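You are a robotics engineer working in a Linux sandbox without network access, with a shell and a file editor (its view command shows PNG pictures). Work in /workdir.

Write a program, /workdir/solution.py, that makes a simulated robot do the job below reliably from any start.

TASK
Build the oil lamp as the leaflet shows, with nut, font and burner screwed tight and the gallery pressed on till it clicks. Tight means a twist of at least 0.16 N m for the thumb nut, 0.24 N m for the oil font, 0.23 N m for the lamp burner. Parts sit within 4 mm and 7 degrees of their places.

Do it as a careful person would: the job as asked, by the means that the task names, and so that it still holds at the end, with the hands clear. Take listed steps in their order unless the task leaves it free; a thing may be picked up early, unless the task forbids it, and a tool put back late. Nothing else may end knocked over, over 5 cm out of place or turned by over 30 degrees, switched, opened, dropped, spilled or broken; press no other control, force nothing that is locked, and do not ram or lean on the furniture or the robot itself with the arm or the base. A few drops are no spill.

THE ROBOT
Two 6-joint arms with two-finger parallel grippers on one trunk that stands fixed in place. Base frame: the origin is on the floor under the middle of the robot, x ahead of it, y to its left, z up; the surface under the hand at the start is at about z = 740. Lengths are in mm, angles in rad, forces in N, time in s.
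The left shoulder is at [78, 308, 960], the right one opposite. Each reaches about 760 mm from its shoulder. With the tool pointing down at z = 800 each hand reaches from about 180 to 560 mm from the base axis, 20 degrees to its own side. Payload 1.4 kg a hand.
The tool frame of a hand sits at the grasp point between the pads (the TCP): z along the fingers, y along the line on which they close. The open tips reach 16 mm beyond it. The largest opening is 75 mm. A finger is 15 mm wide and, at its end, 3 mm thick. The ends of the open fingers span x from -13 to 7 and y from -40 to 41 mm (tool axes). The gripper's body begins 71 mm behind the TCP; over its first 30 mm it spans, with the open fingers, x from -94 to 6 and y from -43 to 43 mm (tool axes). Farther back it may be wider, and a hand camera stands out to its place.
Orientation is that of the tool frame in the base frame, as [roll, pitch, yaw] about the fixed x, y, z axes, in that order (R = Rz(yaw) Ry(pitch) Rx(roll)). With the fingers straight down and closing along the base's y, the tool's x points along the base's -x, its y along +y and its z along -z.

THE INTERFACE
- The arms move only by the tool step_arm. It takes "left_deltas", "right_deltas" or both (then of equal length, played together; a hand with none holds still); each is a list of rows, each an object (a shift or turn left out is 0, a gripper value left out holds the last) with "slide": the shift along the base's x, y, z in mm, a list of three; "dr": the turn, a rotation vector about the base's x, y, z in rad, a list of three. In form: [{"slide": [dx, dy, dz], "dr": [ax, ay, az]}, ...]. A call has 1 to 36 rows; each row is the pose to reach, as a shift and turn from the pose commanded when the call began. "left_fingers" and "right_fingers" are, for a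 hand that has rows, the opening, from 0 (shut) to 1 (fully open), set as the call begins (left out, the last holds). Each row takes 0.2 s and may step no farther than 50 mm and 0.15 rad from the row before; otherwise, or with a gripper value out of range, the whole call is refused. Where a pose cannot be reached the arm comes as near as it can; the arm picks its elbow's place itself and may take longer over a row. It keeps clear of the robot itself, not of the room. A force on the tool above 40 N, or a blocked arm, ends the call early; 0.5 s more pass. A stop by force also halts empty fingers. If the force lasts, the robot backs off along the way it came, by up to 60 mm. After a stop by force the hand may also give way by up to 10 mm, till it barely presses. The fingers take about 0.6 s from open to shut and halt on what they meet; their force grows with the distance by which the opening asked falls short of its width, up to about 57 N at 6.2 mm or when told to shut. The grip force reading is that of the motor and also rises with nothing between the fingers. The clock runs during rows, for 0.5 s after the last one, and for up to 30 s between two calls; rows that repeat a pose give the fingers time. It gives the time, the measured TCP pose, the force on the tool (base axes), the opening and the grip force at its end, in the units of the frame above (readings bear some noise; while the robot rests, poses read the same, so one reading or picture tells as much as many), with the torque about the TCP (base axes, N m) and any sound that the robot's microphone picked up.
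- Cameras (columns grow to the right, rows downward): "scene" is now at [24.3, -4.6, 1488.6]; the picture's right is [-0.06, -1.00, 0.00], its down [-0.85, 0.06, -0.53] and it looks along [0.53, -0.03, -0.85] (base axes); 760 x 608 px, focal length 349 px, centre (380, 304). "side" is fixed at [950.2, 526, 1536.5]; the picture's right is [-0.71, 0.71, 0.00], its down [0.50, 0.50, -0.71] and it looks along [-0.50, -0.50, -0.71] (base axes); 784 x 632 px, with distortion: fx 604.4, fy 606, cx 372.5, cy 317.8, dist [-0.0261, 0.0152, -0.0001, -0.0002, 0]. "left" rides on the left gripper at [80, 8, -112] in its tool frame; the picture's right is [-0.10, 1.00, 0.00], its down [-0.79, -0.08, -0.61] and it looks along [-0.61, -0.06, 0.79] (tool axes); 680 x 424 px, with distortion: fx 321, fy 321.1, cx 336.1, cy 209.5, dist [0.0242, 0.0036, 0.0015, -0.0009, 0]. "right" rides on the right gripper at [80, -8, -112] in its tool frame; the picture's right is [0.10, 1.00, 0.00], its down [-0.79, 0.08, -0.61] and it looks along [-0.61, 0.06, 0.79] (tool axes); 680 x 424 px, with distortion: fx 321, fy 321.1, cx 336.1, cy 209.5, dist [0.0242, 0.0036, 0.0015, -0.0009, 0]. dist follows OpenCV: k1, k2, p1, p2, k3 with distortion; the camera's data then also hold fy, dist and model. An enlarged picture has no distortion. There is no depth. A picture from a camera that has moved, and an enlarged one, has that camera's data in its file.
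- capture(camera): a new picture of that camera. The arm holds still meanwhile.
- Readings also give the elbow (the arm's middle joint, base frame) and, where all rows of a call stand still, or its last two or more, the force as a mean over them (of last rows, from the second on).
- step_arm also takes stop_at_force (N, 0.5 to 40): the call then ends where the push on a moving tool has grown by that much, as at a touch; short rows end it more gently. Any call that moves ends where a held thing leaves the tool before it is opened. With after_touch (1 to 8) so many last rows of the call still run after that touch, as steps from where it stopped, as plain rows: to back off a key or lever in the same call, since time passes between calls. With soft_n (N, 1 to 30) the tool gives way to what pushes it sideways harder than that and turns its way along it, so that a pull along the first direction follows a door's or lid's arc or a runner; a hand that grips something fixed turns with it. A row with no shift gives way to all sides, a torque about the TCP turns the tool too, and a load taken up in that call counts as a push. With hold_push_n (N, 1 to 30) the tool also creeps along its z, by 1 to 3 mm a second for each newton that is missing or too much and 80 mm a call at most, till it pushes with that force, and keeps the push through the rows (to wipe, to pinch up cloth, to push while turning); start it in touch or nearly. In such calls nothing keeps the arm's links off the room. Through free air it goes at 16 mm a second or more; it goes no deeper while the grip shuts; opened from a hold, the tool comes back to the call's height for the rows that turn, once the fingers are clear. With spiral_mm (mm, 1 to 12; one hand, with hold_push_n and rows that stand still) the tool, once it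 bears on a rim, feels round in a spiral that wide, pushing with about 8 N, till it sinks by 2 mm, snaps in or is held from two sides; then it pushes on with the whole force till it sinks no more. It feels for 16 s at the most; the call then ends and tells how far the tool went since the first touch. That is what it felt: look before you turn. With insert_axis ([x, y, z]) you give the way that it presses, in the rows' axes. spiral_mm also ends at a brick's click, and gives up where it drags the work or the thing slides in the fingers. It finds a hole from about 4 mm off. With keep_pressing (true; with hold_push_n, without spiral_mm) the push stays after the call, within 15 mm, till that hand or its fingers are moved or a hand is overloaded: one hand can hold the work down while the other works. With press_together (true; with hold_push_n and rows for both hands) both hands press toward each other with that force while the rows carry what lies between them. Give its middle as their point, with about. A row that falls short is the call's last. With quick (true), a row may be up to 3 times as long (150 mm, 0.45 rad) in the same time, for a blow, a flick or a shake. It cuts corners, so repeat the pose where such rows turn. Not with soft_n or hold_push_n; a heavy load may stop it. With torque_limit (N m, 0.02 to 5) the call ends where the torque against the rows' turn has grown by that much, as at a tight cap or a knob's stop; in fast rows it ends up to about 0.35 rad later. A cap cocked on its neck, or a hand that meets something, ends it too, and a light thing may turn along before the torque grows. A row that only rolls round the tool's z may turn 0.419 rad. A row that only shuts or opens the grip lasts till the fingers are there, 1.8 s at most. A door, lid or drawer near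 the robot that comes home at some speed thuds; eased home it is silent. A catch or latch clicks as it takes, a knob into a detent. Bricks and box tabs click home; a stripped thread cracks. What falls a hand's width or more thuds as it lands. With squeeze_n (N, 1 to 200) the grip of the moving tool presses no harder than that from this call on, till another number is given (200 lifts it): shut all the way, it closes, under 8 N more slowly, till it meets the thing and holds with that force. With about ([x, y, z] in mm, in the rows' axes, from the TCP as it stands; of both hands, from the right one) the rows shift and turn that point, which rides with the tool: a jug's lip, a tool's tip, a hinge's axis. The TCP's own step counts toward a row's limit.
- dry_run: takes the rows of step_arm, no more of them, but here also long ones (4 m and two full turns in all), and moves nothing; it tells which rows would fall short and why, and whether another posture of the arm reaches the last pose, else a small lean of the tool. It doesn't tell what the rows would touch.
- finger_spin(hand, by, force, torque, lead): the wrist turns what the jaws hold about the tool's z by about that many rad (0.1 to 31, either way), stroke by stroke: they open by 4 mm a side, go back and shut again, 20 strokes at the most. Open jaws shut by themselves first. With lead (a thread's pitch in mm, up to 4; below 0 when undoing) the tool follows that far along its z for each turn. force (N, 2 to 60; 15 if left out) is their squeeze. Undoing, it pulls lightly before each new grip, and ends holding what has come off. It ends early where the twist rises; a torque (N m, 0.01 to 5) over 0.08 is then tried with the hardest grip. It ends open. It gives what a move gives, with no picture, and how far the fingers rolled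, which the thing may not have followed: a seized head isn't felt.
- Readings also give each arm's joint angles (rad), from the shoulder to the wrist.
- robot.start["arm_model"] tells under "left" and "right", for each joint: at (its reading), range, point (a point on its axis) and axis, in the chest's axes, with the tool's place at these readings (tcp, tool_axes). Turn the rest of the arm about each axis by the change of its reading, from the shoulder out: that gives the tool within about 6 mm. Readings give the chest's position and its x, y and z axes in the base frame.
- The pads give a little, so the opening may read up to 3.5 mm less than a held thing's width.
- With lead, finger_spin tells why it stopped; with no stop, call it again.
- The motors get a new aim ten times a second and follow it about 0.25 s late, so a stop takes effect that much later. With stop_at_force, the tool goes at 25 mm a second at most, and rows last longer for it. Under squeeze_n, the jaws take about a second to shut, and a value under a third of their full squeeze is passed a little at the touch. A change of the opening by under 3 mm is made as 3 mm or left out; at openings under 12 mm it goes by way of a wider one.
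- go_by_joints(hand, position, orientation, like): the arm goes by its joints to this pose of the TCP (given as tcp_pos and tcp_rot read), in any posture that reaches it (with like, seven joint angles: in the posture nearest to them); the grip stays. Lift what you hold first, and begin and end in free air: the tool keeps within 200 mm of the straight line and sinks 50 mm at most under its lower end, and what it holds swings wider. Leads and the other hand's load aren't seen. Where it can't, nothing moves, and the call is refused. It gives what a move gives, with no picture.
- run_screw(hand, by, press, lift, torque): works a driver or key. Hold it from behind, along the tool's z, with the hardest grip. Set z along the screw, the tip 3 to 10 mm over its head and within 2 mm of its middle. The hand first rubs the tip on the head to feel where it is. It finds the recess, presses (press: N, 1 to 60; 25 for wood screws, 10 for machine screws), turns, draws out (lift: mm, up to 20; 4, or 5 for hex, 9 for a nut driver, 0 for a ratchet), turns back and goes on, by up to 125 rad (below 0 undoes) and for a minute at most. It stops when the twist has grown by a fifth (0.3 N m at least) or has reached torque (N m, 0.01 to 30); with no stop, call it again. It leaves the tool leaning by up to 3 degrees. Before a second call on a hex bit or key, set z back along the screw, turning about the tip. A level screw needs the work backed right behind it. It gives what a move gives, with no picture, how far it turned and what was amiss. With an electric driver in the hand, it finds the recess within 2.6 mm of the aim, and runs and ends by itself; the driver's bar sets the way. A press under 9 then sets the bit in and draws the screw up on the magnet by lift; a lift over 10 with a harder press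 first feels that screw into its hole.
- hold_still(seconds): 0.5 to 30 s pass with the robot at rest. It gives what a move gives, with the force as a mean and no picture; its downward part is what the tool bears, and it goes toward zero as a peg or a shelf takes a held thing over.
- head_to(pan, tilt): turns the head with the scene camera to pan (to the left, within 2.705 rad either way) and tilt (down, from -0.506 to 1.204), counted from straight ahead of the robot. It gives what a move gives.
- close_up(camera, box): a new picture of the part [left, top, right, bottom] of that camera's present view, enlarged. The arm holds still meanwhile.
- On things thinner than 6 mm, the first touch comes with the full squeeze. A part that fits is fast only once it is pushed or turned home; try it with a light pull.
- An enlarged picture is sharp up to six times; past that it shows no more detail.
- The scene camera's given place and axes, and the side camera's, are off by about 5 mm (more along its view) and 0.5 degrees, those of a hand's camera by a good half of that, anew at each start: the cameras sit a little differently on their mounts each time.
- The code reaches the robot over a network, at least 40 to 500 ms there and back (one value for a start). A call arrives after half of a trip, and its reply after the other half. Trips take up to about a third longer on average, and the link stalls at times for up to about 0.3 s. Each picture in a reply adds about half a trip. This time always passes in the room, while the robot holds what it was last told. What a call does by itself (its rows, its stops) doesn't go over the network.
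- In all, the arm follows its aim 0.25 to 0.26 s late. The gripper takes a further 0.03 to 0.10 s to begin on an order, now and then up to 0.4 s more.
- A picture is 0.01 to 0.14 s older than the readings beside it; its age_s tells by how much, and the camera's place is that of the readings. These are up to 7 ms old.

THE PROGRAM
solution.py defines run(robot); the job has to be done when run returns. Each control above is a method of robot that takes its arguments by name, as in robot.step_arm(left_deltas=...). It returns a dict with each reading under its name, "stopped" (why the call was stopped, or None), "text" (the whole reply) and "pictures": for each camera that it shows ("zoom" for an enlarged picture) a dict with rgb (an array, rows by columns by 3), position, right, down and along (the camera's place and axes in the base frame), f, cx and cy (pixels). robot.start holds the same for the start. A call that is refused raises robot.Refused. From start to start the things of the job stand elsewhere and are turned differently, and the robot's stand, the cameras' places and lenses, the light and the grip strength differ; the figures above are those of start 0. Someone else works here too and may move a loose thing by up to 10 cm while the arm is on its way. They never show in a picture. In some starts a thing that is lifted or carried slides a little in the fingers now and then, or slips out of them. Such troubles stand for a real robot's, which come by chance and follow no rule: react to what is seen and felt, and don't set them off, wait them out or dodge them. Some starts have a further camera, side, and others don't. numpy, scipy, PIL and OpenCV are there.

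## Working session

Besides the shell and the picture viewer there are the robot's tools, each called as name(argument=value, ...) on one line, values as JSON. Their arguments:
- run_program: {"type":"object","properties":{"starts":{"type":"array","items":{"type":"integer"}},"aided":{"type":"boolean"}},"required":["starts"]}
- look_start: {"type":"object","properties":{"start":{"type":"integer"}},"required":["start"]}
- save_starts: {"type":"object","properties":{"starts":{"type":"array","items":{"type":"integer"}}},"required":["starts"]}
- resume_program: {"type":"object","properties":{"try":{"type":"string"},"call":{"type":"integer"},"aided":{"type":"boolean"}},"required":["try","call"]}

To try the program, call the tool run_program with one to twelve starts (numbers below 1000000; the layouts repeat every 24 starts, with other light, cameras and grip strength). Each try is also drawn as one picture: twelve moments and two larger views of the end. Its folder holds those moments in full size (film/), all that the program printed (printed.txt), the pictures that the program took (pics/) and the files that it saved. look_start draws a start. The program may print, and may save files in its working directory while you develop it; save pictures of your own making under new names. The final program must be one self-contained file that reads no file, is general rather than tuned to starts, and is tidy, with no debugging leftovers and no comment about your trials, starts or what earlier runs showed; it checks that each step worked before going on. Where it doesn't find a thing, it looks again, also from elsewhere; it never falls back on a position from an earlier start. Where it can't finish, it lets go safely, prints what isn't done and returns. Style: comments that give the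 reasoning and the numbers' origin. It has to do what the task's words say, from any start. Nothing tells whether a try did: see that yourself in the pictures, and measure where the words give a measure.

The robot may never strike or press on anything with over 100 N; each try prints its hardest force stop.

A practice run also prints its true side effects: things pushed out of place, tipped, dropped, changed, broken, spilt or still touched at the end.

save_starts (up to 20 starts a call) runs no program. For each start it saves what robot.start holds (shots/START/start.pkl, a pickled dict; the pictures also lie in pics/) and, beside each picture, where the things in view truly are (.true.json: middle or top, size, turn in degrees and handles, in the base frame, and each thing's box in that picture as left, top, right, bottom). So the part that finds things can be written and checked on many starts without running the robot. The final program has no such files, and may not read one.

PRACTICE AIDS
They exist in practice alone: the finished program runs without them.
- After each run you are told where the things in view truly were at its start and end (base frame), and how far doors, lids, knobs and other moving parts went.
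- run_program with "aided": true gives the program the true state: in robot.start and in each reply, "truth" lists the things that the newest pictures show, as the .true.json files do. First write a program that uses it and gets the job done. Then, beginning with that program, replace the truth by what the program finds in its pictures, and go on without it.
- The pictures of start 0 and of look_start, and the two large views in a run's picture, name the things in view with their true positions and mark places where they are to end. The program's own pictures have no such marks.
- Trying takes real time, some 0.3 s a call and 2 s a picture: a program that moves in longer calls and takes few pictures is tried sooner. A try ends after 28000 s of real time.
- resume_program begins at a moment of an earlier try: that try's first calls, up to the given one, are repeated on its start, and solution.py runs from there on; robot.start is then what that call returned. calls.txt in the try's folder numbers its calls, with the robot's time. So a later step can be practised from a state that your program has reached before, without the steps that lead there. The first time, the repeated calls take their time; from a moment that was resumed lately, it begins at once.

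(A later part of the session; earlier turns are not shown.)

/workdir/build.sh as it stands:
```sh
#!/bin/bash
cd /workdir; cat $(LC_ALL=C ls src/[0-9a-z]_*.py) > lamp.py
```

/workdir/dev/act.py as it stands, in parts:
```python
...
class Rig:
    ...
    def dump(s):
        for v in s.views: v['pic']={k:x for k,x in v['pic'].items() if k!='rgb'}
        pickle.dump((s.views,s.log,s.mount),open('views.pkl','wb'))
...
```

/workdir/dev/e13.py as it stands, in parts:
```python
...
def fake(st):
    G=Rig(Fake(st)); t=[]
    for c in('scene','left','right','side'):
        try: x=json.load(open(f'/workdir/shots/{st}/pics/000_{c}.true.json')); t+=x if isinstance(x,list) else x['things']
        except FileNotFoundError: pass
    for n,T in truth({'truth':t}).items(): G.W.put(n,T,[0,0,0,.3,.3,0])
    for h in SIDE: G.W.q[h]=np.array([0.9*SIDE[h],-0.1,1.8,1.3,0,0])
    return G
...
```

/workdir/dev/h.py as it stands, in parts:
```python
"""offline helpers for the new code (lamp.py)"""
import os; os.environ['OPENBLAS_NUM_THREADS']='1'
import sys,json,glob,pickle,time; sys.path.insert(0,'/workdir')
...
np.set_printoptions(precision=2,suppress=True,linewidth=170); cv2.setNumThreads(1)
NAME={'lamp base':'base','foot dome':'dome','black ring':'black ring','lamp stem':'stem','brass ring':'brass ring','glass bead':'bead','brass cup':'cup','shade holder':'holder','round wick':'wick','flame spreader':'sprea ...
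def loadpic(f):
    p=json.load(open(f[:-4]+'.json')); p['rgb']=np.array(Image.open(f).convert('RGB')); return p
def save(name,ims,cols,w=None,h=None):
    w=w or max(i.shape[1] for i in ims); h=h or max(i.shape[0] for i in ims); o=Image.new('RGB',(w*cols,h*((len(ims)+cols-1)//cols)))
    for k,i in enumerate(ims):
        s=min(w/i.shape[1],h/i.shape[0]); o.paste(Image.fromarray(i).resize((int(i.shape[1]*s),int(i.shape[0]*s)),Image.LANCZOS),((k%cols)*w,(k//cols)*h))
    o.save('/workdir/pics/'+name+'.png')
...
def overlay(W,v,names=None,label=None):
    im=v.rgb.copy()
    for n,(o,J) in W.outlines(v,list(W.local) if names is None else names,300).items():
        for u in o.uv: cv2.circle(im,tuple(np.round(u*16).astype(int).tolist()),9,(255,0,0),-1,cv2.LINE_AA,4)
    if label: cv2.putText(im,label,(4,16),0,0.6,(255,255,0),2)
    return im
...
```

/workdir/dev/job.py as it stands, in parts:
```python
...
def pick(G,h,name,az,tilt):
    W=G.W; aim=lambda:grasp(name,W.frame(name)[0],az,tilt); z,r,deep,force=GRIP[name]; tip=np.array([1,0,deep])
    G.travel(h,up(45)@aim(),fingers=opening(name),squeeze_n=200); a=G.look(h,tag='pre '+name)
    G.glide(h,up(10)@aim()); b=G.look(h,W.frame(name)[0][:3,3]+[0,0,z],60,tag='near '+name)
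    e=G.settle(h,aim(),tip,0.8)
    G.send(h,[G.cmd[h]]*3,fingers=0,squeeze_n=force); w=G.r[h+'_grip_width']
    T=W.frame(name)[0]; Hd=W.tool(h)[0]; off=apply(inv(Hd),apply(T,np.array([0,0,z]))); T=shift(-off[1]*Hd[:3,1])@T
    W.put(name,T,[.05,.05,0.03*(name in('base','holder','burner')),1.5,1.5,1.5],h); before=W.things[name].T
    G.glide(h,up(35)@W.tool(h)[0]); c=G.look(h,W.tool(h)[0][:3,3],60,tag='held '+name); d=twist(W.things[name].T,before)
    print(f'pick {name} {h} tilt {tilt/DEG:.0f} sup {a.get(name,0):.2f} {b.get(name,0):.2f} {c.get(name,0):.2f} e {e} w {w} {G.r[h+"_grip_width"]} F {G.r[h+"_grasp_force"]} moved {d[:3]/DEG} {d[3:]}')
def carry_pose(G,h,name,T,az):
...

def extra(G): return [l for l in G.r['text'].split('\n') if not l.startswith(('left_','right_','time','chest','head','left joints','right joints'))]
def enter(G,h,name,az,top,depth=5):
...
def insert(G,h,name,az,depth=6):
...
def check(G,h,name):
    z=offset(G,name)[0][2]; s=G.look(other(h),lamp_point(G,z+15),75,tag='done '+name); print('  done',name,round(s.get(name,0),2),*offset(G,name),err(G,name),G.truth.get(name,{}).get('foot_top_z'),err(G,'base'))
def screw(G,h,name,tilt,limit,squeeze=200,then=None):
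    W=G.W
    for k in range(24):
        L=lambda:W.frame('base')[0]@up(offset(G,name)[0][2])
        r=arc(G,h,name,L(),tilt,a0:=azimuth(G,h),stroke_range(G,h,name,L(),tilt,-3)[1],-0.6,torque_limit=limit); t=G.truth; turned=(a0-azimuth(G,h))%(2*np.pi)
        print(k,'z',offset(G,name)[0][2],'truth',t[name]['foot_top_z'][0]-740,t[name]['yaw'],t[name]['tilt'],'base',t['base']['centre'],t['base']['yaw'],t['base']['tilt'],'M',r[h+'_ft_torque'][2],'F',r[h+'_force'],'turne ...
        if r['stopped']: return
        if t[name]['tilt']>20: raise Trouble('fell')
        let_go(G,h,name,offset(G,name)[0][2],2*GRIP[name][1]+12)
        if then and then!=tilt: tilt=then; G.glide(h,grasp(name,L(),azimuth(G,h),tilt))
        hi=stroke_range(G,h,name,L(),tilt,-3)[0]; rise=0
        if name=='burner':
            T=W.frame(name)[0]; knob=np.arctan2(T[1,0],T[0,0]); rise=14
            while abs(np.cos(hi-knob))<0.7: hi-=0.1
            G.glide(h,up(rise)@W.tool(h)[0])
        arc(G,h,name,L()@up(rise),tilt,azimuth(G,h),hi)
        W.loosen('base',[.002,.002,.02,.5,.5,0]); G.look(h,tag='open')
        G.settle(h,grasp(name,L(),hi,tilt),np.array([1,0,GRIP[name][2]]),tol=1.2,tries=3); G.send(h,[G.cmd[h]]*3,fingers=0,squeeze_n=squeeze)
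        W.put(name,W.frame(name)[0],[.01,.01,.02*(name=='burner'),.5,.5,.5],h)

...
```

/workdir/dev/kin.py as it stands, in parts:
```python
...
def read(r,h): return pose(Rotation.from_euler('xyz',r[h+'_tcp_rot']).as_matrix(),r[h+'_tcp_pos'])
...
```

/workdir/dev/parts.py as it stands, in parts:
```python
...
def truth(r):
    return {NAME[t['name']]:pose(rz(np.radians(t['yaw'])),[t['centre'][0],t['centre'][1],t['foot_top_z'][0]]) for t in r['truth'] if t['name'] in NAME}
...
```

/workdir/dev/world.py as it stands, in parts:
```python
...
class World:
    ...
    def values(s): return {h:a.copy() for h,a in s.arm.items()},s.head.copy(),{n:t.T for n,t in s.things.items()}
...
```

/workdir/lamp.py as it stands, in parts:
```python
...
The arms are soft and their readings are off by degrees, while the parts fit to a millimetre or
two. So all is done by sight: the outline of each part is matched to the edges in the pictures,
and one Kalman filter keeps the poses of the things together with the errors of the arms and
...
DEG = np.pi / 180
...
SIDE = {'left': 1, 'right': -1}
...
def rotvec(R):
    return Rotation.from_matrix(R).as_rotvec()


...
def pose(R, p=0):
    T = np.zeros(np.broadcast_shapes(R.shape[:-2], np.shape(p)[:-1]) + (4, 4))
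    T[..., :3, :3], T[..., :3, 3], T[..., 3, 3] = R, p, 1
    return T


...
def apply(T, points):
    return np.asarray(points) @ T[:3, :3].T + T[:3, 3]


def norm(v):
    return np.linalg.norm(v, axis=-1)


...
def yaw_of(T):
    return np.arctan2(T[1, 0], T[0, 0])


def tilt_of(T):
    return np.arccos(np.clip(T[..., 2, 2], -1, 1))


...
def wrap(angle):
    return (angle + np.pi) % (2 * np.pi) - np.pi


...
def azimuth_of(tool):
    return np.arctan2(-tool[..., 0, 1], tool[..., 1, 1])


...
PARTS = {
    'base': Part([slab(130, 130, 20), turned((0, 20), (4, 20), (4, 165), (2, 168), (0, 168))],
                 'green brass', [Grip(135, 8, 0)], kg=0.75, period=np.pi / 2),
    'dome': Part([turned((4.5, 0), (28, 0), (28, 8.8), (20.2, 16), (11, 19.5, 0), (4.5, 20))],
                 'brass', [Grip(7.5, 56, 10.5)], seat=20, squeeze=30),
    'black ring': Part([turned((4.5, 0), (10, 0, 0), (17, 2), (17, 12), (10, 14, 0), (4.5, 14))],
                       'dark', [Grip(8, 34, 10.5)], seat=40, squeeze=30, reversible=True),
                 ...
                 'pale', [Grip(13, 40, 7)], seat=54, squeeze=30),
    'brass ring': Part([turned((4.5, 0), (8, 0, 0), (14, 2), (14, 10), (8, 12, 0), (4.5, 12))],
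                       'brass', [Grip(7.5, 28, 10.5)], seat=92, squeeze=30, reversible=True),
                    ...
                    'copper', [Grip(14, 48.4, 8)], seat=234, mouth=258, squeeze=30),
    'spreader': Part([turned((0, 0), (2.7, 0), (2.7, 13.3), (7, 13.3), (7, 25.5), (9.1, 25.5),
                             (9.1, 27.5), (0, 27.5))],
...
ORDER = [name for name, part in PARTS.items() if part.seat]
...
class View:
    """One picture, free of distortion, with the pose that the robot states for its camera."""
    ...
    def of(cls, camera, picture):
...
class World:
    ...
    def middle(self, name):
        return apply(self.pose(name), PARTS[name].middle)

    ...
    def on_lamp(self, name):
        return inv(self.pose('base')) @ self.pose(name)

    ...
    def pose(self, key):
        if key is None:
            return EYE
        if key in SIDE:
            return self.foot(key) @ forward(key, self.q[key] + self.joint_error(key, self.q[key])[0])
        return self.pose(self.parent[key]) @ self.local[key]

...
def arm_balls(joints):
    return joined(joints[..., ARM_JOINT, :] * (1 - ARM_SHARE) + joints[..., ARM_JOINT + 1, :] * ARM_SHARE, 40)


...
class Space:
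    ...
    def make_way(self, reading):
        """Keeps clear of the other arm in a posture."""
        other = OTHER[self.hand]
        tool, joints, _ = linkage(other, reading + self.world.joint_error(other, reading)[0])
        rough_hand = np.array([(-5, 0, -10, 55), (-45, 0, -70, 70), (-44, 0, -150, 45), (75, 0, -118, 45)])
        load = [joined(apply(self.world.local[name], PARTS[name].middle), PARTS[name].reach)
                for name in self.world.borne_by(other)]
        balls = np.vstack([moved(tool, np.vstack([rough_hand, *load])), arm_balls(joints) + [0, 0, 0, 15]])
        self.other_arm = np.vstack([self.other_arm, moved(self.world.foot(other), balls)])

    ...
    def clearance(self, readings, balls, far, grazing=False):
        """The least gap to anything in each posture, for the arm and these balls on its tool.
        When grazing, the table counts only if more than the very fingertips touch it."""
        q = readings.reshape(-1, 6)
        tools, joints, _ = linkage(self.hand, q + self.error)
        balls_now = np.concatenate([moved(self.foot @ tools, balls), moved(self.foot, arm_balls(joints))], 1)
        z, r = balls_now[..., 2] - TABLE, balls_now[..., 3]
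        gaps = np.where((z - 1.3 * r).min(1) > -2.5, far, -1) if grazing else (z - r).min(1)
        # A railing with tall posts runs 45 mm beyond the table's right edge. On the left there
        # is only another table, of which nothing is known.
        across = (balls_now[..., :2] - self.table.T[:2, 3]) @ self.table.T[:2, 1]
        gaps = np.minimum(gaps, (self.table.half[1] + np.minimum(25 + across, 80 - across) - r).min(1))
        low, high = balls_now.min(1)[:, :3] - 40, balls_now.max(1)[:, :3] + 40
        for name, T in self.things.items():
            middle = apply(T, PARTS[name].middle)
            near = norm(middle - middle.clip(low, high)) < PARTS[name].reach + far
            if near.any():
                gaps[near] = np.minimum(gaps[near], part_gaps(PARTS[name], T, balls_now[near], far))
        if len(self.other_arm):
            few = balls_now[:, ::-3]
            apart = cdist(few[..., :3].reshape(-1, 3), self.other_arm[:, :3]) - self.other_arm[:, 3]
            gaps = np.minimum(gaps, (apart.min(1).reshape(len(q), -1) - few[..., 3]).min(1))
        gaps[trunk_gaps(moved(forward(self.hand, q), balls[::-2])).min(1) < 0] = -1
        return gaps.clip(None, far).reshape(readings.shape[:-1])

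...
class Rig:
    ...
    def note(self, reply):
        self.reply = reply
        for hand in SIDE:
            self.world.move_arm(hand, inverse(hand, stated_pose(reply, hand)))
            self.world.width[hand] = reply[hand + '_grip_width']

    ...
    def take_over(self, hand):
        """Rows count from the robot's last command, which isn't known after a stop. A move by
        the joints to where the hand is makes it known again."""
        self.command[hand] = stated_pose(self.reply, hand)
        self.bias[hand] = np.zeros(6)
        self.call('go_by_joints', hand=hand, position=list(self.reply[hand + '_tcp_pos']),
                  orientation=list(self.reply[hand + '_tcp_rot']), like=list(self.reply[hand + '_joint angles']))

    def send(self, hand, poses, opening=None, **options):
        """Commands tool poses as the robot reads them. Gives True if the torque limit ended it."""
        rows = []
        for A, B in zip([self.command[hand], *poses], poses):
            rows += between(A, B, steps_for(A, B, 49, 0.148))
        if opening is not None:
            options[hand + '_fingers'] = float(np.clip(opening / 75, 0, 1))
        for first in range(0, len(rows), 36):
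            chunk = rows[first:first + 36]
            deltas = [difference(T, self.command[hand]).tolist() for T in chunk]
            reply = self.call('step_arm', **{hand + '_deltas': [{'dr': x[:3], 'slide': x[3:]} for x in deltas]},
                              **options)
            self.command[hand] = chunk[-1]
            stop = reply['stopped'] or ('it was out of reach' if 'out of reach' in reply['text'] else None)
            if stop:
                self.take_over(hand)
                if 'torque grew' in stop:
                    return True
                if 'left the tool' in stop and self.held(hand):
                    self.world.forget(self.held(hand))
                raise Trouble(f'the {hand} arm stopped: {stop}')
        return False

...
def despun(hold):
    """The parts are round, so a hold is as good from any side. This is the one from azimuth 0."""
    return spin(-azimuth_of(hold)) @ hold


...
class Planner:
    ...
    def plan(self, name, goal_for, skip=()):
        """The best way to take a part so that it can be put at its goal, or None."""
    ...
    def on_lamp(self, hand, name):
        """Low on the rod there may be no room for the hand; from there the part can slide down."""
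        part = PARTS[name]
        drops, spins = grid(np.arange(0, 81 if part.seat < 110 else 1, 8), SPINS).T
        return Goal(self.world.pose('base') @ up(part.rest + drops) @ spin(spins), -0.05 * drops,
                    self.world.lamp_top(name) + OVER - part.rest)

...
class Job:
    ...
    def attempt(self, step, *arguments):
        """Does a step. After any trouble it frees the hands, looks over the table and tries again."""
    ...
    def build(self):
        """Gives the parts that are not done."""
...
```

```bash
cd /workdir && df -h . | tail -1; du -sh runs; free -g | head -2; ls runs/023_start5 runs/023_start5/pics | head -30; sed -i 's/joints\[..., ARM_JOINT + 1, :\] \* ARM_SHARE, 40)/joints[..., ARM_JOINT + 1, :] * ARM_SHARE, 50)/; s/arm_balls(joints) + \[0, 0, 0, 15\]/arm_balls(joints)/; s/balls_now.min(1)\[:, :3\] - 40, balls_now.max(1)\[:, :3\] + 40/balls_now.min(1)[:, :3] - 50, balls_now.max(1)[:, :3] + 50/' src/6_space.py
cat > dev/wrap.py <<'EOF'
"""dev wrapper round lamp.py: logs, snapshots, checkpoints"""
import os; os.environ['OPENBLAS_NUM_THREADS']='1'
import sys,pickle,copy,traceback,time,importlib.util,shutil
shutil.copy('/workdir/lamp.py','lamp_used.py')
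spec=importlib.util.spec_from_file_location('lamp','lamp_used.py'); lamp=importlib.util.module_from_spec(spec); sys.modules['lamp']=lamp; spec.loader.exec_module(lamp)
from lamp import *
np.set_printoptions(precision=1,suppress=True,linewidth=200); cv2.setNumThreads(1)
NAME={'lamp base':'base','foot dome':'dome','black ring':'black ring','lamp stem':'stem','brass ring':'brass ring','glass bead':'bead','brass cup':'cup','shade holder':'holder','round wick':'wick','flame spreader':'spreader','glass chimney':'chimney','lamp shade':'shade','shade crown':'crown','thumb nut':'nut','oil font':'font','lamp burner':'burner'}
class S: calls=0; pics=0; truth={}; t=0; job=None; stop=None; hook=None; cpu=0
LOG=open('log.txt','w'); SNAP=open('snaps.pkl','wb')
def log(*a): print(f'{S.calls:4d} {S.t:5.0f}',*a,file=LOG,flush=True)
def where(skip=2):
    return '/'.join(f.name for f in traceback.extract_stack()[:-skip] if 'lamp_used' in f.filename and f.name not in('attempt','build','run','<listcomp>','<lambda>'))
class Spy:
    def __init__(s,robot): s.r=robot; s.start=robot.start; s.Refused=robot.Refused
    def __getattr__(s,k):
        def f(**kw):
            S.calls+=1; r=getattr(s.r,k)(**kw); S.t=r.get('time_s',S.t); S.pics+=len(r.get('pictures') or {})
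            for t in r.get('truth',[]): S.truth[NAME.get(t['name'],t['name'])]=t
            if k=='step_arm':
                h='left' if 'left_deltas' in kw else 'right'; extra=[l for l in r['text'].split('\n') if l and not l.startswith(('left_','right_','time','chest','head','left joints','right joints','truth'))]
                log('  mv',h[0],len(kw[h+'_deltas']),where(),'F',np.array(r[h+'_force']),'Mz',r[h+'_ft_torque'][2],'w',r[h+'_grip_width'],r[h+'_grasp_force'],*extra)
            return r
        return f
def terr(W,n):
    t=S.truth.get(n)
    if t is None or n not in W.local: return ''
    return f"err {W.middle(n)-t['centre']} tilt {tilt_of(W.pose(n))/DEG:.1f}/{t['tilt']}"
def light(W):
    c=copy.copy(W); c.P=W.P.astype(np.float32)
    for k in('error','local','parent','q','width','play'): setattr(c,k,copy.deepcopy(getattr(W,k)))
    return c
def patch(cls,name):
    def deco(f):
        old=getattr(cls,name); setattr(cls,name,lambda *a,**k:f(old,*a,**k))
    return deco
@patch(Rig,'picture')
def _(old,s,*a,**k):
    v=old(s,*a,**k); v.number=S.pics; return v
@patch(World,'observe')
def _(old,W,view,names=None,least=1):
    b=light(W); r=old(W,view,names,least); w=where(); a=light(W); a.P=None
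    pickle.dump(dict(n=S.calls,pic=view.number,cam=view.camera,tag=w,W=b,after=a,names=names,shares=r,truth=dict(S.truth)),SNAP); SNAP.flush()
    d={n:W.middle(n)-b.middle(n) for n in r}
    log(f'LOOK#{view.number}',view.camera,w,' '.join(f'{n[:5]}:{x:.2f}' for n,x in r.items()),'| max move',max([(round(float(norm(x)),1),n) for n,x in d.items()],default=''),*[f'| {n} {np.round(W.on_lamp(n)[:3,3],1)} {W.on_lamp(n)[:2,2]/DEG}' for n in r if W.parent[n] in SIDE and n!='base' and norm(W.on_lamp(n)[:2,3])<30])
    return r
@patch(Job,'pick')
def _(old,J,n,plan):
    H=despun(plan.hold); log('PICK',n,plan.hand,f'tilt {np.arctan2(H[0,2],-H[2,2])/DEG:.0f} merit {plan.merit:.1f} rise {plan.rise:.0f}',J.world.pose(n)[:3,3],terr(J.world,n)); old(J,n,plan)
    log('HELD',n,(J.world.local[n]@plan.hold)[:3,3],rotvec((J.world.local[n]@plan.hold)[:3,:3])/DEG,terr(J.world,n))
@patch(Rig,'settle')
def _(old,R,h,T,point,within,tries=6):
    c=S.calls; old(R,h,T,point,within,tries); log('  settled',S.calls-c,apply(T,point)-apply(R.world.pose(h),point),'bias',R.bias[h]*1e3)
@patch(Job,'turn')
def _(old,J,h,n,limit,*a):
    a0=azimuth_of(J.world.pose(h)); r=old(J,h,n,limit,*a); t=S.truth.get(n,{}); b=S.truth.get('base',{})
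    log('TURN',n,limit,r,f'{(a0-azimuth_of(J.world.pose(h))+.5)%(2*np.pi)-.5:.2f} z {J.world.local[n][2,3]:.1f} yaw {yaw_of(J.world.pose(n))/DEG:.0f} true',t.get('foot_top_z'),t.get('yaw'),'base',b.get('centre'),b.get('yaw'),b.get('tilt')); return r
@patch(Job,'inspect')
def _(old,J,h,n):
    old(J,h,n); T=J.world.on_lamp(n); log('SITS',n,T[:3,3]-[0,0,PARTS[n].seat],T[:2,2]/DEG,terr(J.world,n),'base',terr(J.world,'base'))
@patch(Job,'attempt')
def _(old,J,step,*a):
    r=old(J,step,*a); tag=a[0] if a else step.__name__; log('==== DONE' if r else '==== FAILED',tag,f'cpu {time.process_time():.0f}')
    robot,J.rig.robot=J.rig.robot,None; rep=J.rig.reply; J.rig.reply={k:v for k,v in rep.items() if k!='pictures'}
    lens=J.rig.lens; J.rig.lens={c:View(v.camera,v.stated,v.f,v.c,v.rgb[...,:0]) for c,v in lens.items()}
    pickle.dump((J,S.calls),open(f'cp_{tag}.pkl','wb')); J.rig.robot=robot
    if tag==S.stop: raise SystemExit
    return r
def say(*a):
    if a[0].startswith('Trouble'):
        w='/'.join(f.name for f in traceback.extract_tb(sys.exc_info()[2])[1:] if 'lamp_used' in f.filename); print(S.calls,*a,'@',w); log('!!!!',*a,'@',w)
    elif not a[0].endswith('is on.'): print(*a)
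lamp.print=say
def go(robot,stop=None,resume=None):
    S.stop=stop
    try:
        if resume is None: return lamp.run(Spy(robot))
        J,S.calls=pickle.load(open(resume,'rb')); J.rig.robot=Spy(robot); J.rig.note(robot.start); tag=resume.split('cp_')[1][:-4]
        for h in SIDE: J.rig.take_over(h)
        if tag=='prepare': J.attempt(J.site_base)
        for n in ORDER[ORDER.index(tag)+1 if tag in ORDER else 0:]:
            if not J.attempt(J.add,n): break
        J.attempt(J.finish)
    except SystemExit: pass
    finally: print('calls',S.calls,'t',S.t)
EOF
cat > solution.py <<'EOF'
import sys; sys.path.insert(0,'/workdir/dev')
import wrap
def run(robot): wrap.go(robot,stop='black ring')
EOF
cat > dev/sv.py <<'EOF'
"""sv.py RUN TAGREGEX|#n,n [cols] [before]: overlays of logged looks"""
from h import *
import re
def snaps(run):
    run=glob.glob(f'/workdir/runs/{run}*')[0]; out=[]; f=open(run+'/snaps.pkl','rb')
    files=[f for f in sorted(glob.glob(run+'/pics/*.png'),key=lambda f:int(f.split('/')[-1].split('_')[0])) if not f.split('/')[-1].startswith('000')]
    while True:
        try: s=pickle.load(f)
        except EOFError: return out
        s['file']=files[s['pic']-1]; s['W'].P=s['W'].P.astype(float); s['after'].P=s['W'].P; out.append(s)
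def view(s): return View.of(s['cam'],loadpic(s['file']))
if __name__=='__main__':
    Z=snaps(sys.argv[1]); k=sys.argv[2]
    Z=[s for s in Z if (s['pic'] in eval('['+k[1:]+']') if k[0]=='#' else re.search(k,s['tag']))]
    Z=list({s['pic']:s for s in Z}.values())[:12]
    cols=int(sys.argv[3]) if len(sys.argv)>3 else 3
    save('a',[overlay(s['W' if len(sys.argv)>4 else 'after'],view(s),label=f"#{s['pic']} {s['cam']} {s['tag'][-40:]}") for s in Z],cols,*((680,424) if cols<3 else (530,330)))
EOF
./build.sh; cd dev; python fake.py 10 9 | cut -c1-200
```

```text
/dev/vda        252G  3.2G   78G   4% /
1.7G	runs
               total        used        free      shared  buff/cache   available
Mem:               3           0           3           0           0           3
runs/023_start5:
calls.txt
cp_chimney.pkl
cp_chimney_held.pkl
cp_crown.pkl
cp_crown_held.pkl
cp_gallery.pkl
cp_gallery_held.pkl
cp_shade.pkl
cp_shade_held.pkl
film
film.png
pics
printed.txt
solution.py
views.pkl

runs/023_start5/pics:
613_zoom.json
613_zoom.png
617_left.json
617_left.png
619_zoom.json
619_zoom.png
626_zoom.json
626_zoom.png
628_right.json
628_right.png
630_left.json
630_left.png
10 ok [] cpu 8 robot 1304s pics 286 strokes 31 site [359.9   49.77] base/r26 dome/l20 black/r32 stem/r44 brass/l26 bead/l32 cup/l26 nut/l26 [l0 4.0] font/l26 [l10 2.9] holde/r26 burne/r26 [l15 2.7] wi
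9 ok [] cpu 6 robot 1431s pics 314 strokes 35 site [419.84  30.13] dome/l26 stem/l26 burne/r26 sprea/l26 base/l62 dome/l26 black/r32 stem/l26 brass/l26 bead/l26 cup/r26 nut/l32 [l5 4.0] font/l26 [l25 
```

```bash
cd /workdir && python - <<'EOF'
p='dev/wrap.py'; s=open(p).read(); s=s.replace("v.number=S.pics","v.number=S.calls"); open(p,'w').write(s)
p='dev/sv.py'; s=open(p).read()
s=s.replace("""    files=[f for f in sorted(glob.glob(run+'/pics/*.png'),key=lambda f:int(f.split('/')[-1].split('_')[0])) if not f.split('/')[-1].startswith('000')]
""","""    files={int(f.split('/')[-1].split('_')[0]):f for f in glob.glob(run+'/pics/*.png')}
""").replace("files[s['pic']-1]","files.get(s['pic'])")
open(p,'w').write(s)
EOF
```

```text
(no output)
```

run_program(starts=[0,2,9,7], aided=true)

```text
start 0: the program ran to its end; ended at 238 s after 160 calls; force stops 0; side effects: none; picture: runs/025_start0/film.png
truly, at the start (base frame, mm): lamp base middle [593.0, 67.0, 824.0], turned -72.0 degrees; foot dome middle [484.0, 388.0, 750.0], turned -5.0 degrees; black ring middle [368.0, 57.0, 747.0], turned 159.0 degrees; lamp stem middle [673.0, 360.0, 759.0], turned -79.0 degrees; brass ring middle [289.0, 294.0, 746.0], turned 173.0 degrees; glass bead middle [266.0, 27.0, 752.0], turned 69.0 degrees; brass cup middle [349.0, -230.0, 747.0], turned -121.0 degrees; shade holder middle [561.0, -246.0, 753.0], turned 46.0 degrees; round wick middle [516.0, 305.0, 752.0], turned -45.0 degrees; flame spreader middle [684.0, -103.0, 754.0], turned 172.0 degrees; glass chimney middle [302.0, 386.0, 796.0], turned -102.0 degrees; lamp shade middle [613.0, 248.0, 778.0], turned 103.0 degrees; shade crown middle [320.0, -426.0, 749.0], turned 124.0 degrees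; thumb nut middle [378.0, 348.0, 746.0], turned 137.0 degrees; oil font middle [415.0, 194.0, 776.0], turned -20.0 degrees; lamp burner middle [420.0, -327.0, 760.0], turned -121.0 degrees
truly, at the end (base frame, mm): lamp base middle [396.0, 4.0, 824.0], turned -91.0 degrees; foot dome middle [396.0, 4.0, 770.0], turned -52.0 degrees; black ring middle [396.0, 4.0, 787.0], turned 159.0 degrees; lamp stem middle [673.0, 360.0, 759.0], turned -79.0 degrees; brass ring middle [289.0, 294.0, 746.0], turned 173.0 degrees; glass bead middle [266.0, 27.0, 752.0], turned 69.0 degrees; brass cup middle [349.0, -230.0, 747.0], turned -121.0 degrees; shade holder middle [561.0, -246.0, 753.0], turned 46.0 degrees; round wick middle [516.0, 305.0, 752.0], turned -45.0 degrees; flame spreader middle [684.0, -103.0, 754.0], turned 172.0 degrees; glass chimney middle [302.0, 386.0, 796.0], turned -102.0 degrees; lamp shade middle [613.0, 248.0, 778.0], turned 103.0 degrees; shade crown middle [320.0, -426.0, 749.0], turned 124.0 degrees; thumb nut middle [378.0, 348.0, 746.0], turned 137.0 degrees; oil font middle [415.0, 194.0, 776.0], turned -20.0 degrees; lamp burner middle [420.0, -327.0, 760.0], turned -121.0 degrees
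calls 160 t 236.9

start 2: the program ran to its end; ended at 422 s after 241 calls; force stops 0; side effects: none; picture: runs/025_start2/film.png
truly, at the start (base frame, mm): lamp base middle [545.0, 199.0, 824.0], turned 173.0 degrees; foot dome middle [391.0, 219.0, 750.0], turned -89.0 degrees; black ring middle [603.0, -79.0, 747.0], turned -171.0 degrees; lamp stem middle [372.0, 373.0, 759.0], turned 97.0 degrees; brass ring middle [495.0, 502.0, 746.0], turned -54.0 degrees; glass bead middle [355.0, -74.0, 752.0], turned 172.0 degrees; brass cup middle [414.0, -2.0, 747.0], turned -96.0 degrees; shade holder middle [621.0, -240.0, 753.0], turned 95.0 degrees; round wick middle [352.0, 438.0, 752.0], turned -118.0 degrees; flame spreader middle [535.0, 56.0, 754.0], turned -48.0 degrees; glass chimney middle [678.0, 100.0, 796.0], turned 108.0 degrees; lamp shade middle [617.0, 408.0, 778.0], turned 18.0 degrees; shade crown middle [306.0, -226.0, 749.0], turned -66.0 degrees; thumb nut middle [436.0, 467.0, 746.0], turned 0.0 degrees; oil font middle [376.0, 94.0, 776.0], turned 124.0 degrees; lamp burner middle [484.0, -53.0, 760.0], turned -86.0 degrees
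truly, at the end (base frame, mm): lamp base middle [377.0, 15.0, 824.0], turned 143.0 degrees; foot dome middle [376.0, 15.0, 770.0], turned -114.0 degrees; black ring middle [376.0, 15.0, 787.0], turned -136.0 degrees; lamp stem middle [372.0, 373.0, 759.0], turned 97.0 degrees; brass ring middle [495.0, 502.0, 746.0], turned -54.0 degrees; glass bead middle [409.0, 303.0, 752.0], turned -133.0 degrees; brass cup middle [359.0, 655.0, 747.0], turned -5.0 degrees; shade holder middle [621.0, -240.0, 753.0], turned 95.0 degrees; round wick middle [352.0, 438.0, 752.0], turned -118.0 degrees; flame spreader middle [447.0, 565.0, 754.0], turned 20.0 degrees; glass chimney middle [678.0, 100.0, 796.0], turned 108.0 degrees; lamp shade middle [617.0, 408.0, 778.0], turned 18.0 degrees; shade crown middle [306.0, -226.0, 749.0], turned -66.0 degrees; thumb nut middle [436.0, 467.0, 746.0], turned 0.0 degrees; oil font middle [357.0, 540.0, 776.0], turned -158.0 degrees; lamp burner middle [535.0, 372.0, 760.0], turned -49.0 degrees
calls 241 t 420.5

start 9: the program ran to its end; ended at 372 s after 286 calls; force stops 0; side effects: none; picture: runs/025_start9/film.png
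truly, at the start (base frame, mm): lamp base middle [710.0, 98.0, 824.0], turned -104.0 degrees; foot dome middle [574.0, 147.0, 750.0], turned 167.0 degrees; black ring middle [641.0, -197.0, 747.0], turned 46.0 degrees; lamp stem middle [504.0, 143.0, 759.0], turned 83.0 degrees; brass ring middle [442.0, 160.0, 746.0], turned -77.0 degrees; glass bead middle [475.0, -94.0, 752.0], turned 150.0 degrees; brass cup middle [396.0, -183.0, 747.0], turned 82.0 degrees; shade holder middle [648.0, -346.0, 753.0], turned -109.0 degrees; round wick middle [480.0, 239.0, 752.0], turned 63.0 degrees; flame spreader middle [527.0, 57.0, 754.0], turned -63.0 degrees; glass chimney middle [425.0, 474.0, 796.0], turned 111.0 degrees; lamp shade middle [659.0, 324.0, 778.0], turned 4.0 degrees; shade crown middle [738.0, -183.0, 749.0], turned 42.0 degrees; thumb nut middle [644.0, 445.0, 746.0], turned -172.0 degrees; oil font middle [524.0, 357.0, 776.0], turned 57.0 degrees; lamp burner middle [396.0, 53.0, 760.0], turned -141.0 degrees
truly, at the end (base frame, mm): lamp base middle [422.0, 15.0, 824.0], turned -141.0 degrees; foot dome middle [422.0, 14.0, 770.0], turned 127.0 degrees; black ring middle [422.0, 15.0, 787.0], turned 62.0 degrees; lamp stem middle [405.0, 274.0, 759.0], turned 106.0 degrees; brass ring middle [442.0, 160.0, 746.0], turned -77.0 degrees; glass bead middle [475.0, -94.0, 752.0], turned 150.0 degrees; brass cup middle [396.0, -183.0, 747.0], turned 82.0 degrees; shade holder middle [648.0, -346.0, 753.0], turned -109.0 degrees; round wick middle [480.0, 239.0, 752.0], turned 63.0 degrees; flame spreader middle [381.0, 203.0, 754.0], turned -62.0 degrees; glass chimney middle [425.0, 474.0, 796.0], turned 111.0 degrees; lamp shade middle [659.0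, 324.0, 778.0], turned 4.0 degrees; shade crown middle [738.0, -183.0, 749.0], turned 42.0 degrees; thumb nut middle [644.0, 445.0, 746.0], turned -172.0 degrees; oil font middle [524.0, 357.0, 776.0], turned 57.0 degrees; lamp burner middle [414.0, -292.0, 760.0], turned -179.0 degrees
133 Trouble: the base is not where it should be. @ site_base/fetch/pick/expect
156 Trouble: the left arm stopped: stopped in row 7 (left hand): the arm was blocked; the commanded pose is now the measured one. @ site_base/fetch/pick/glide/follow/send
161 Trouble: the left arm stopped: stopped in row 1 (left hand): the arm was blocked; the commanded pose is now the measured one. @ free_hands/set_down/settle/glide/follow/send
165 Trouble: the left arm stopped: stopped in row 1 (left hand): the arm was blocked; the commanded pose is now the measured one. @ free_hands/set_down/settle/glide/follow/send
234 Trouble: the brass ring is no longer where it was. @ add/expect
calls 286 t 371.1

start 7: the program ran to its end; ended at 473 s after 297 calls; force stops 0; side effects: none; picture: runs/025_start7/film.png
truly, at the start (base frame, mm): lamp base middle [628.0, 58.0, 824.0], turned -86.0 degrees; foot dome middle [635.0, 221.0, 750.0], turned 174.0 degrees; black ring middle [416.0, -121.0, 747.0], turned -45.0 degrees; lamp stem middle [584.0, 348.0, 759.0], turned 24.0 degrees; brass ring middle [490.0, 59.0, 746.0], turned -69.0 degrees; glass bead middle [345.0, -6.0, 752.0], turned 110.0 degrees; brass cup middle [444.0, -257.0, 747.0], turned 71.0 degrees; shade holder middle [596.0, -303.0, 753.0], turned 107.0 degrees; round wick middle [501.0, 149.0, 752.0], turned 10.0 degrees; flame spreader middle [548.0, -48.0, 754.0], turned -74.0 degrees; glass chimney middle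 [450.0, 202.0, 796.0], turned -89.0 degrees; lamp shade middle [716.0, 370.0, 778.0], turned -4.0 degrees; shade crown middle [347.0, -342.0, 749.0], turned 1.0 degrees; thumb nut middle [391.0, 321.0, 746.0], turned 153.0 degrees; oil font middle [335.0, 82.0, 776.0], turned 92.0 degrees; lamp burner middle [484.0, -48.0, 760.0], turned 87.0 degrees
truly, at the end (base frame, mm): lamp base middle [387.0, 9.0, 824.0], turned -82.0 degrees; foot dome middle [387.0, 8.0, 770.0], turned 143.0 degrees; black ring middle [387.0, 8.0, 787.0], turned -30.0 degrees; lamp stem middle [584.0, 348.0, 759.0], turned 24.0 degrees; brass ring middle [424.0, -399.0, 746.0], turned -127.0 degrees; glass bead middle [491.0, -178.0, 752.0], turned 89.0 degrees; brass cup middle [444.0, -257.0, 747.0], turned 71.0 degrees; shade holder middle [596.0, -303.0, 753.0], turned 107.0 degrees; round wick middle [501.0, 149.0, 752.0], turned 10.0 degrees; flame spreader middle [486.0, -357.0, 754.0], turned -119.0 degrees; glass chimney middle [450.0, 202.0, 796.0], turned -89.0 degrees; lamp shade middle [716.0, 370.0, 778.0], turned -4.0 degrees; shade crown middle [347.0, -342.0, 749.0], turned 1.0 degrees; thumb nut middle [391.0, 321.0, 746.0], turned 153.0 degrees; oil font middle [390.0, 435.0, 776.0], turned 148.0 degrees; lamp burner middle [497.0, 301.0, 760.0], turned 138.0 degrees
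165 Trouble: the left arm stopped: stopped in row 6 (left hand): the arm was blocked; the commanded pose is now the measured one. @ site_base/fetch/pick/glide/follow/send
233 Trouble: the stem is no longer where it was. @ add/expect
calls 297 t 471.3
```

```bash
cd /workdir; awk '$1>=128 && $1<=186' runs/025_start9/log.txt | cut -c1-260
```

```text
 128   194   mv l 2 site_base/move_aside/set_down/release/follow/send/call F [-0.2 -0.3  1.5] Mz 0.0 w 16.9 13.8
 129   196   mv l 3 site_base/move_aside/set_down/release/fingers/follow/send/call F [-0.1 -0.4  1.4] Mz -0.02 w 34.0 0.0
 130   197   mv l 4 site_base/move_aside/set_down/back_off/glide/follow/send/call F [ 0.9 -0.2 -1.9] Mz 0.02 w 34.0 0.0
 131   197 LOOK#131 left site_base/move_aside/set_down/look leafl:0.88 base:0.96 shade:0.83 holde:0.69 font:0.79 cup:0.70 galle:0.59 bead:0.59 black:0.35 wick:0.96 brass:0.93 stem:0.98 dome:0.67 sprea:0.80 | max move (0.8, 'spreader')
 131   197 PICK base left tilt 62 merit 7.2 rise 68 [714.8  94.4 738.9] err [ 4.8 -3.6 -1.1] tilt 0.0/0
 132   201   mv l 11 site_base/fetch/pick/travel/sweep/follow/send/call F [-14.5   5.2  -2. ] Mz -0.05 w 23.9 0.2
 133   201 LOOK#133 left site_base/fetch/pick/look leafl:0.79 base:0.46 | max move (0.3, 'base')
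 133   201 !!!! Trouble: the base is not where it should be. @ site_base/fetch/pick/expect
 134   202   mv l 2 free_hands/release/follow/send/call F [ 8.5 -2.8  1.4] Mz 0.04 w 23.9 0.0
 135   204   mv l 3 free_hands/release/fingers/follow/send/call F [ 1.8 -0.1  1.3] Mz -0.01 w 41.0 0.1
 136   205   mv l 4 free_hands/back_off/glide/follow/send/call F [13.3 -4.4  1.6] Mz 0.0 w 41.0 0.1
 137   208   mv l 11 survey/park/travel/sweep/follow/send/call F [2.6 0.6 1.6] Mz 0.0 w 41.0 0.1
 145   208 LOOK#138 scene survey leafl:1.00 holde:0.91 crown:0.90 cup:0.88 galle:0.81 black:0.94 burne:0.75 | max move (0.8, 'gallery')
 145   208 LOOK#139 scene survey leafl:1.00 base:0.75 holde:0.89 block:0.97 crown:0.92 cup:0.91 galle:0.80 bead:0.93 black:0.96 brass:0.97 burne:0.74 | max move (0.3, 'brass ring')
 145   208 LOOK#140 scene survey base:0.77 shade:0.97 font:0.95 chimn:0.84 wick:1.00 brass:0.94 nut:0.93 stem:0.97 dome:0.91 sprea:0.78 | max move (2.5, 'chimney')
 145   208 LOOK#141 scene survey shade:0.96 font:0.94 chimn:0.84 nut:0.93 dome:0.92 | max move (0.1, 'shade')
 145   208 LOOK#142 scene survey leafl:0.99 holde:0.90 crown:0.93 black:0.96 | max move (0.2, 'holder')
 145   208 LOOK#143 scene survey leafl:0.97 base:0.72 block:1.00 crown:0.94 black:0.95 | max move (0.2, 'leaflet')
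 145   208 LOOK#144 scene survey base:0.74 shade:0.94 nut:0.91 | max move (0.1, 'shade')
 145   208 LOOK#145 scene survey shade:0.96 nut:0.87 | max move (0.0, 'shade')
 145   208 LOOK#138 scene survey/find  | max move 
 145   208 LOOK#139 scene survey/find  | max move 
 145   208 LOOK#140 scene survey/find  | max move 
 145   208 LOOK#141 scene survey/find  | max move 
 145   208 LOOK#142 scene survey/find  | max move 
 145   208 LOOK#143 scene survey/find  | max move 
 145   208 LOOK#144 scene survey/find  | max move 
 145   208 LOOK#145 scene survey/find  | max move 
 145   208 PICK base left tilt 62 merit 8.6 rise 68 [715.1  94.6 738.9] err [ 5.1 -3.4 -1.1] tilt 0.0/0
 146   215   mv l 13 site_base/fetch/pick/travel/sweep/follow/send/call F [-8.9  1.5 -1.4] Mz 0.04 w 23.9 0.0
 147   215 LOOK#147 left site_base/fetch/pick/look leafl:0.68 base:0.64 | max move (1.5, 'base')
 148   216   mv l 1 site_base/fetch/pick/settle/glide/follow/send/call F [-6.7  3.4 -0.8] Mz 0.02 w 23.9 0.1
 148   216   settled 1 [-1.1  0.9  3.1] bias [ 0.4  0.7  3.  -2.4 -0.6 -0.6]
 149   218   mv l 4 site_base/fetch/pick/glide/follow/send/call F [ 8.7 -2.5  1.2] Mz 0.0 w 23.9 0.1
 150   218 LOOK#150 left site_base/fetch/pick/close_look/look leafl:0.80 base:0.79 crown:0.82 | max move (0.2, 'base')
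 151   219   mv l 2 site_base/fetch/pick/grasp/settle/glide/follow/send/call F [-12.9   3.2   2. ] Mz -0.04 w 23.9 0.0
 152   220   mv l 1 site_base/fetch/pick/grasp/settle/glide/follow/send/call F [11.1 -4.7 -0.9] Mz 0.12 w 23.9 0.0
 153   221   mv l 1 site_base/fetch/pick/grasp/settle/glide/follow/send/call F [-3.5  0.5  0.7] Mz 0.02 w 23.9 0.0
 153   221   settled 3 [0.5 0.4 0.4] bias [-0.   1.3  5.9 -6.4  1.8 -0.9]
 154   222   mv l 3 site_base/fetch/pick/grasp/fingers/follow/send/call F [1.7 0.  1.1] Mz 0.0 w 7.4 53.6
 155   225   mv l 7 site_base/fetch/pick/glide/follow/send/call F [-4.7  1.  -1.7] Mz 0.05 w 7.4 53.7 stops so far: 1 stopped in row 7 (left hand): the arm was blocked; the commanded pose is now the measured one
 156   226 !!!! Trouble: the left arm stopped: stopped in row 7 (left hand): the arm was blocked; the commanded pose is now the measured one. @ site_base/fetch/pick/glide/follow/send
 157   232   mv l 27 free_hands/set_down/travel/sweep/follow/send/call F [ 1.5 -0.7 -8. ] Mz -0.03 w 7.6 54.3 stops so far: 1
 158   233   mv l 1 free_hands/set_down/settle/glide/follow/send/call F [-3.7  3.6 -5.3] Mz -0.1 w 7.6 53.7 stops so far: 1
 159   234   mv l 1 free_hands/set_down/settle/glide/follow/send/call F [-2.4  1.6 -6.6] Mz 0.01 w 7.6 53.8 stops so far: 1
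 160   235   mv l 1 free_hands/set_down/settle/glide/follow/send/call F [-1.8  0.1  1.4] Mz 0.0 w 7.6 53.3 stops so far: 2 stopped in row 1 (left hand): the arm was blocked; the commanded pose is now the measured one
 161   236 !!!! Trouble: the left arm stopped: stopped in row 1 (left hand): the arm was blocked; the commanded pose is now the measured one. @ free_hands/set_down/settle/glide/follow/send
 162   237   mv l 3 free_hands/set_down/travel/sweep/follow/send/call F [  5.1  -4.9 -14.3] Mz -0.01 w 7.6 53.9 stops so far: 2
 163   238   mv l 1 free_hands/set_down/settle/glide/follow/send/call F [-0.3  0.6 -4.2] Mz 0.03 w 7.6 54.2 stops so far: 2
 164   240   mv l 1 free_hands/set_down/settle/glide/follow/send/call F [ 1.3 -0.5 -1.1] Mz 0.0 w 7.6 54.5 stops so far: 3 stopped in row 1 (left hand): the arm was blocked; the commanded pose is now the measured one
 165   241 !!!! Trouble: the left arm stopped: stopped in row 1 (left hand): the arm was blocked; the commanded pose is now the measured one. @ free_hands/set_down/settle/glide/follow/send
 166   244   mv l 10 free_hands/set_down/travel/sweep/follow/send/call F [-2.9  1.2 -5.5] Mz 0.14 w 7.6 54.0 stops so far: 3
 167   244   mv l 1 free_hands/set_down/settle/glide/follow/send/call F [-0.6 -0.3 -6.3] Mz -0.05 w 7.6 54.0 stops so far: 3
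 168   245   mv l 1 free_hands/set_down/settle/glide/follow/send/call F [-2.7  0.5 -9.9] Mz -0.02 w 7.6 54.0 stops so far: 3
 169   246   mv l 1 free_hands/set_down/settle/glide/follow/send/call F [-0.3 -0.1 -8.9] Mz -0.02 w 7.6 54.0 stops so far: 3
 169   246   settled 3 [ 5.5 -3.9  5.4] bias [  0.7  -2.6  -2.4 -12.9   4.3  -0.3]
 170   248   mv l 3 free_hands/set_down/glide/follow/send/call F [ 0.5 -0.1 -3.6] Mz 0.0 w 7.6 54.1 stops so far: 3
 171   249   mv l 3 free_hands/set_down/release/follow/send/call F [0.1 0.  0.4] Mz -0.01 w 7.6 54.5 stops so far: 3
 172   250   mv l 3 free_hands/set_down/release/fingers/follow/send/call F [-0.6  0.5 -0.1] Mz -0.02 w 24.5 0.2 stops so far: 3
 173   252   mv l 4 free_hands/set_down/back_off/glide/follow/send/call F [ 2.3 -2.4 -1.5] Mz 0.07 w 24.5 0.0 stops so far: 3
 174   255   mv l 12 free_hands/set_down/survey/park/travel/sweep/follow/send/call F [-1.3 -0.8 -2.8] Mz -0.03 w 24.5 0.1 stops so far: 3
 182   255 LOOK#175 scene free_hands/set_down/survey leafl:1.00 holde:0.91 crown:0.91 cup:0.88 galle:0.81 black:0.94 burne:0.75 | max move (0.2, 'gallery')
 182   255 LOOK#176 scene free_hands/set_down/survey leafl:1.00 holde:0.91 block:0.97 crown:0.93 cup:0.89 galle:0.78 bead:0.90 black:0.97 brass:0.96 burne:0.74 | max move (0.2, 'block')
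 182   255 LOOK#177 scene free_hands/set_down/survey shade:0.98 font:0.93 chimn:0.72 wick:0.98 brass:0.96 nut:0.91 stem:0.98 dome:0.93 sprea:0.80 | max move (1.1, 'chimney')
 182   255 LOOK#178 scene free_hands/set_down/survey shade:0.98 font:0.94 chimn:0.67 nut:0.93 dome:0.94 | max move (0.2, 'shade')
 182   255 LOOK#179 scene free_hands/set_down/survey leafl:0.99 holde:0.91 crown:0.91 black:0.97 | max move (0.1, 'holder')
 182   255 LOOK#180 scene free_hands/set_down/survey leafl:0.97 block:1.00 crown:0.95 black:0.93 | max move (0.2, 'block')
 182   255 LOOK#181 scene free_hands/set_down/survey shade:0.93 nut:0.91 | max move (0.0, 'shade')
 182   255 LOOK#182 scene free_hands/set_down/survey shade:0.96 nut:0.93 | max move (0.1, 'shade')
 182   255 LOOK#175 scene free_hands/set_down/survey/find  | max move 
 182   255 LOOK#176 scene free_hands/set_down/survey/find base:0.76 | max move (2.9, 'base')
 182   255 LOOK#177 scene free_hands/set_down/survey/find  | max move 
 182   255 LOOK#178 scene free_hands/set_down/survey/find  | max move 
 182   255 LOOK#179 scene free_hands/set_down/survey/find  | max move 
 182   255 LOOK#180 scene free_hands/set_down/survey/find  | max move 
 182   255 LOOK#181 scene free_hands/set_down/survey/find  | max move 
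 182   255 LOOK#182 scene free_hands/set_down/survey/find  | max move 
```

```bash
cd /workdir && awk '$1>=152 && $1<=180' runs/025_start7/log.txt | cut -c1-260; echo; grep -E "LOOK#23[23]" runs/025_start7/log.txt | cut -c1-330;  grep -E "LOOK#23[34]" runs/025_start9/log.txt | cut -c1-330
```

```text
 152   275   mv r 3 site_base/move_aside/set_down/release/fingers/follow/send/call F [0.1 0.4 0.2] Mz 0.0 w 43.4 0.1
 153   277   mv r 4 site_base/move_aside/set_down/back_off/glide/follow/send/call F [-2.  -0.4 -2.6] Mz -0.02 w 43.4 0.0
 154   277 LOOK#154 right site_base/move_aside/set_down/look leafl:0.94 holde:0.80 crown:0.93 cup:0.86 sprea:0.73 brass:0.93 | max move (0.6, 'brass ring')
 154   277 PICK base left tilt 50 merit 9.3 rise 68 [627.7  54.6 738.9] err [-0.3 -3.4 -1.1] tilt 0.0/0
 155   281   mv r 12 site_base/fetch/pick/park/travel/sweep/follow/send/call F [ 2.2 -1.1  3.1] Mz 0.0 w 43.4 0.2
 156   284   mv l 12 site_base/fetch/pick/travel/sweep/follow/send/call F [-5.5  3.5  0.5] Mz -0.05 w 23.6 0.1
 157   284 LOOK#157 left site_base/fetch/pick/look leafl:0.71 base:0.76 | max move (1.6, 'base')
 157   284   settled 0 [-0.2 -0.6 -3.7] bias [ -1.3   1.4   1.9 -11.1  -3.6  -1.1]
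 158   287   mv l 4 site_base/fetch/pick/glide/follow/send/call F [-10.6   5.7  -1. ] Mz -0.01 w 23.6 0.0
 159   287 LOOK#159 left site_base/fetch/pick/close_look/look leafl:0.91 base:0.89 | max move (4.1, 'base')
 160   288   mv l 1 site_base/fetch/pick/grasp/settle/glide/follow/send/call F [-3.5  0.7 -0.3] Mz -0.03 w 23.6 0.1
 161   290   mv l 1 site_base/fetch/pick/grasp/settle/glide/follow/send/call F [ 4.7 -2.2 -0.2] Mz 0.04 w 23.6 0.0
 162   291   mv l 1 site_base/fetch/pick/grasp/settle/glide/follow/send/call F [-1.7  0.1 -1.7] Mz 0.04 w 23.6 0.0
 162   291   settled 3 [0.3 0.5 1. ] bias [-0.1 -5.6  3.5 -8.2 -1.1 -1. ]
 163   292   mv l 3 site_base/fetch/pick/grasp/fingers/follow/send/call F [ 1.  -1.2 -0.4] Mz 0.06 w 7.6 57.0
 164   295   mv l 6 site_base/fetch/pick/glide/follow/send/call F [-1.6  0.5 -0.1] Mz 0.04 w 7.6 57.4 stops so far: 1 stopped in row 6 (left hand): the arm was blocked; the commanded pose is now the measured one
 165   296 !!!! Trouble: the left arm stopped: stopped in row 6 (left hand): the arm was blocked; the commanded pose is now the measured one. @ site_base/fetch/pick/glide/follow/send
 166   301   mv l 23 free_hands/set_down/travel/sweep/follow/send/call F [ -0.2   2.9 -10.4] Mz -0.15 w 7.6 56.9 stops so far: 1
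 167   303   mv l 2 free_hands/set_down/settle/glide/follow/send/call F [ 2.5 -2.  -3. ] Mz -0.08 w 7.6 56.9 stops so far: 1
 168   304   mv l 1 free_hands/set_down/settle/glide/follow/send/call F [ 1.5 -2.8 -6.6] Mz 0.03 w 7.6 56.3 stops so far: 1
 169   305   mv l 1 free_hands/set_down/settle/glide/follow/send/call F [-2.   1.2 -5.5] Mz -0.02 w 7.6 56.6 stops so far: 1
 169   305   settled 3 [ 3.2 -3.8  0.4] bias [ -1.2   8.2  -4.4 -12.6  -2.3  -0.9]
 170   307   mv l 4 free_hands/set_down/glide/follow/send/call F [-1.8  1.1 -3.3] Mz -0.04 w 7.6 56.5 stops so far: 1
 171   308   mv l 3 free_hands/set_down/release/follow/send/call F [-2.   0.6  2.5] Mz -0.01 w 7.6 56.8 stops so far: 1
 172   310   mv l 3 free_hands/set_down/release/fingers/follow/send/call F [-0.9 -1.3  0.3] Mz -0.01 w 24.7 0.1 stops so far: 1
 173   312   mv l 4 free_hands/set_down/back_off/glide/follow/send/call F [ 1.7 -2.2 -3.2] Mz -0.08 w 24.7 0.1 stops so far: 1
 174   315   mv l 13 free_hands/set_down/survey/park/travel/sweep/follow/send/call F [3.5 0.9 5.1] Mz 0.03 w 24.7 0.0 stops so far: 1

 232   385 LOOK#232 scene add/look leafl:0.94 shade:0.89 holde:0.75 block:0.93 crown:0.94 stem:0.00 galle:0.80 black:0.82 bead:0.64 brass:0.61 base:0.79 dome:0.84 | max move (0.1, 'dome')
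 233   385 LOOK#233 scene add/expect/close_look/look shade:0.78 stem:0.15 | max move (0.1, 'shade')
 233   311 LOOK#233 scene add/look leafl:0.92 shade:0.32 holde:0.69 block:0.83 crown:0.90 cup:0.95 galle:0.80 bead:0.70 black:0.88 brass:0.29 nut:0.00 stem:0.97 burne:0.64 sprea:0.66 base:0.52 dome:0.71 | max move (0.4, 'dome')
 234   311 LOOK#234 scene add/expect/close_look/look brass:0.29 stem:1.00 sprea:0.82 base:0.61 dome:0.91 | max move (0.3, 'dome')
```

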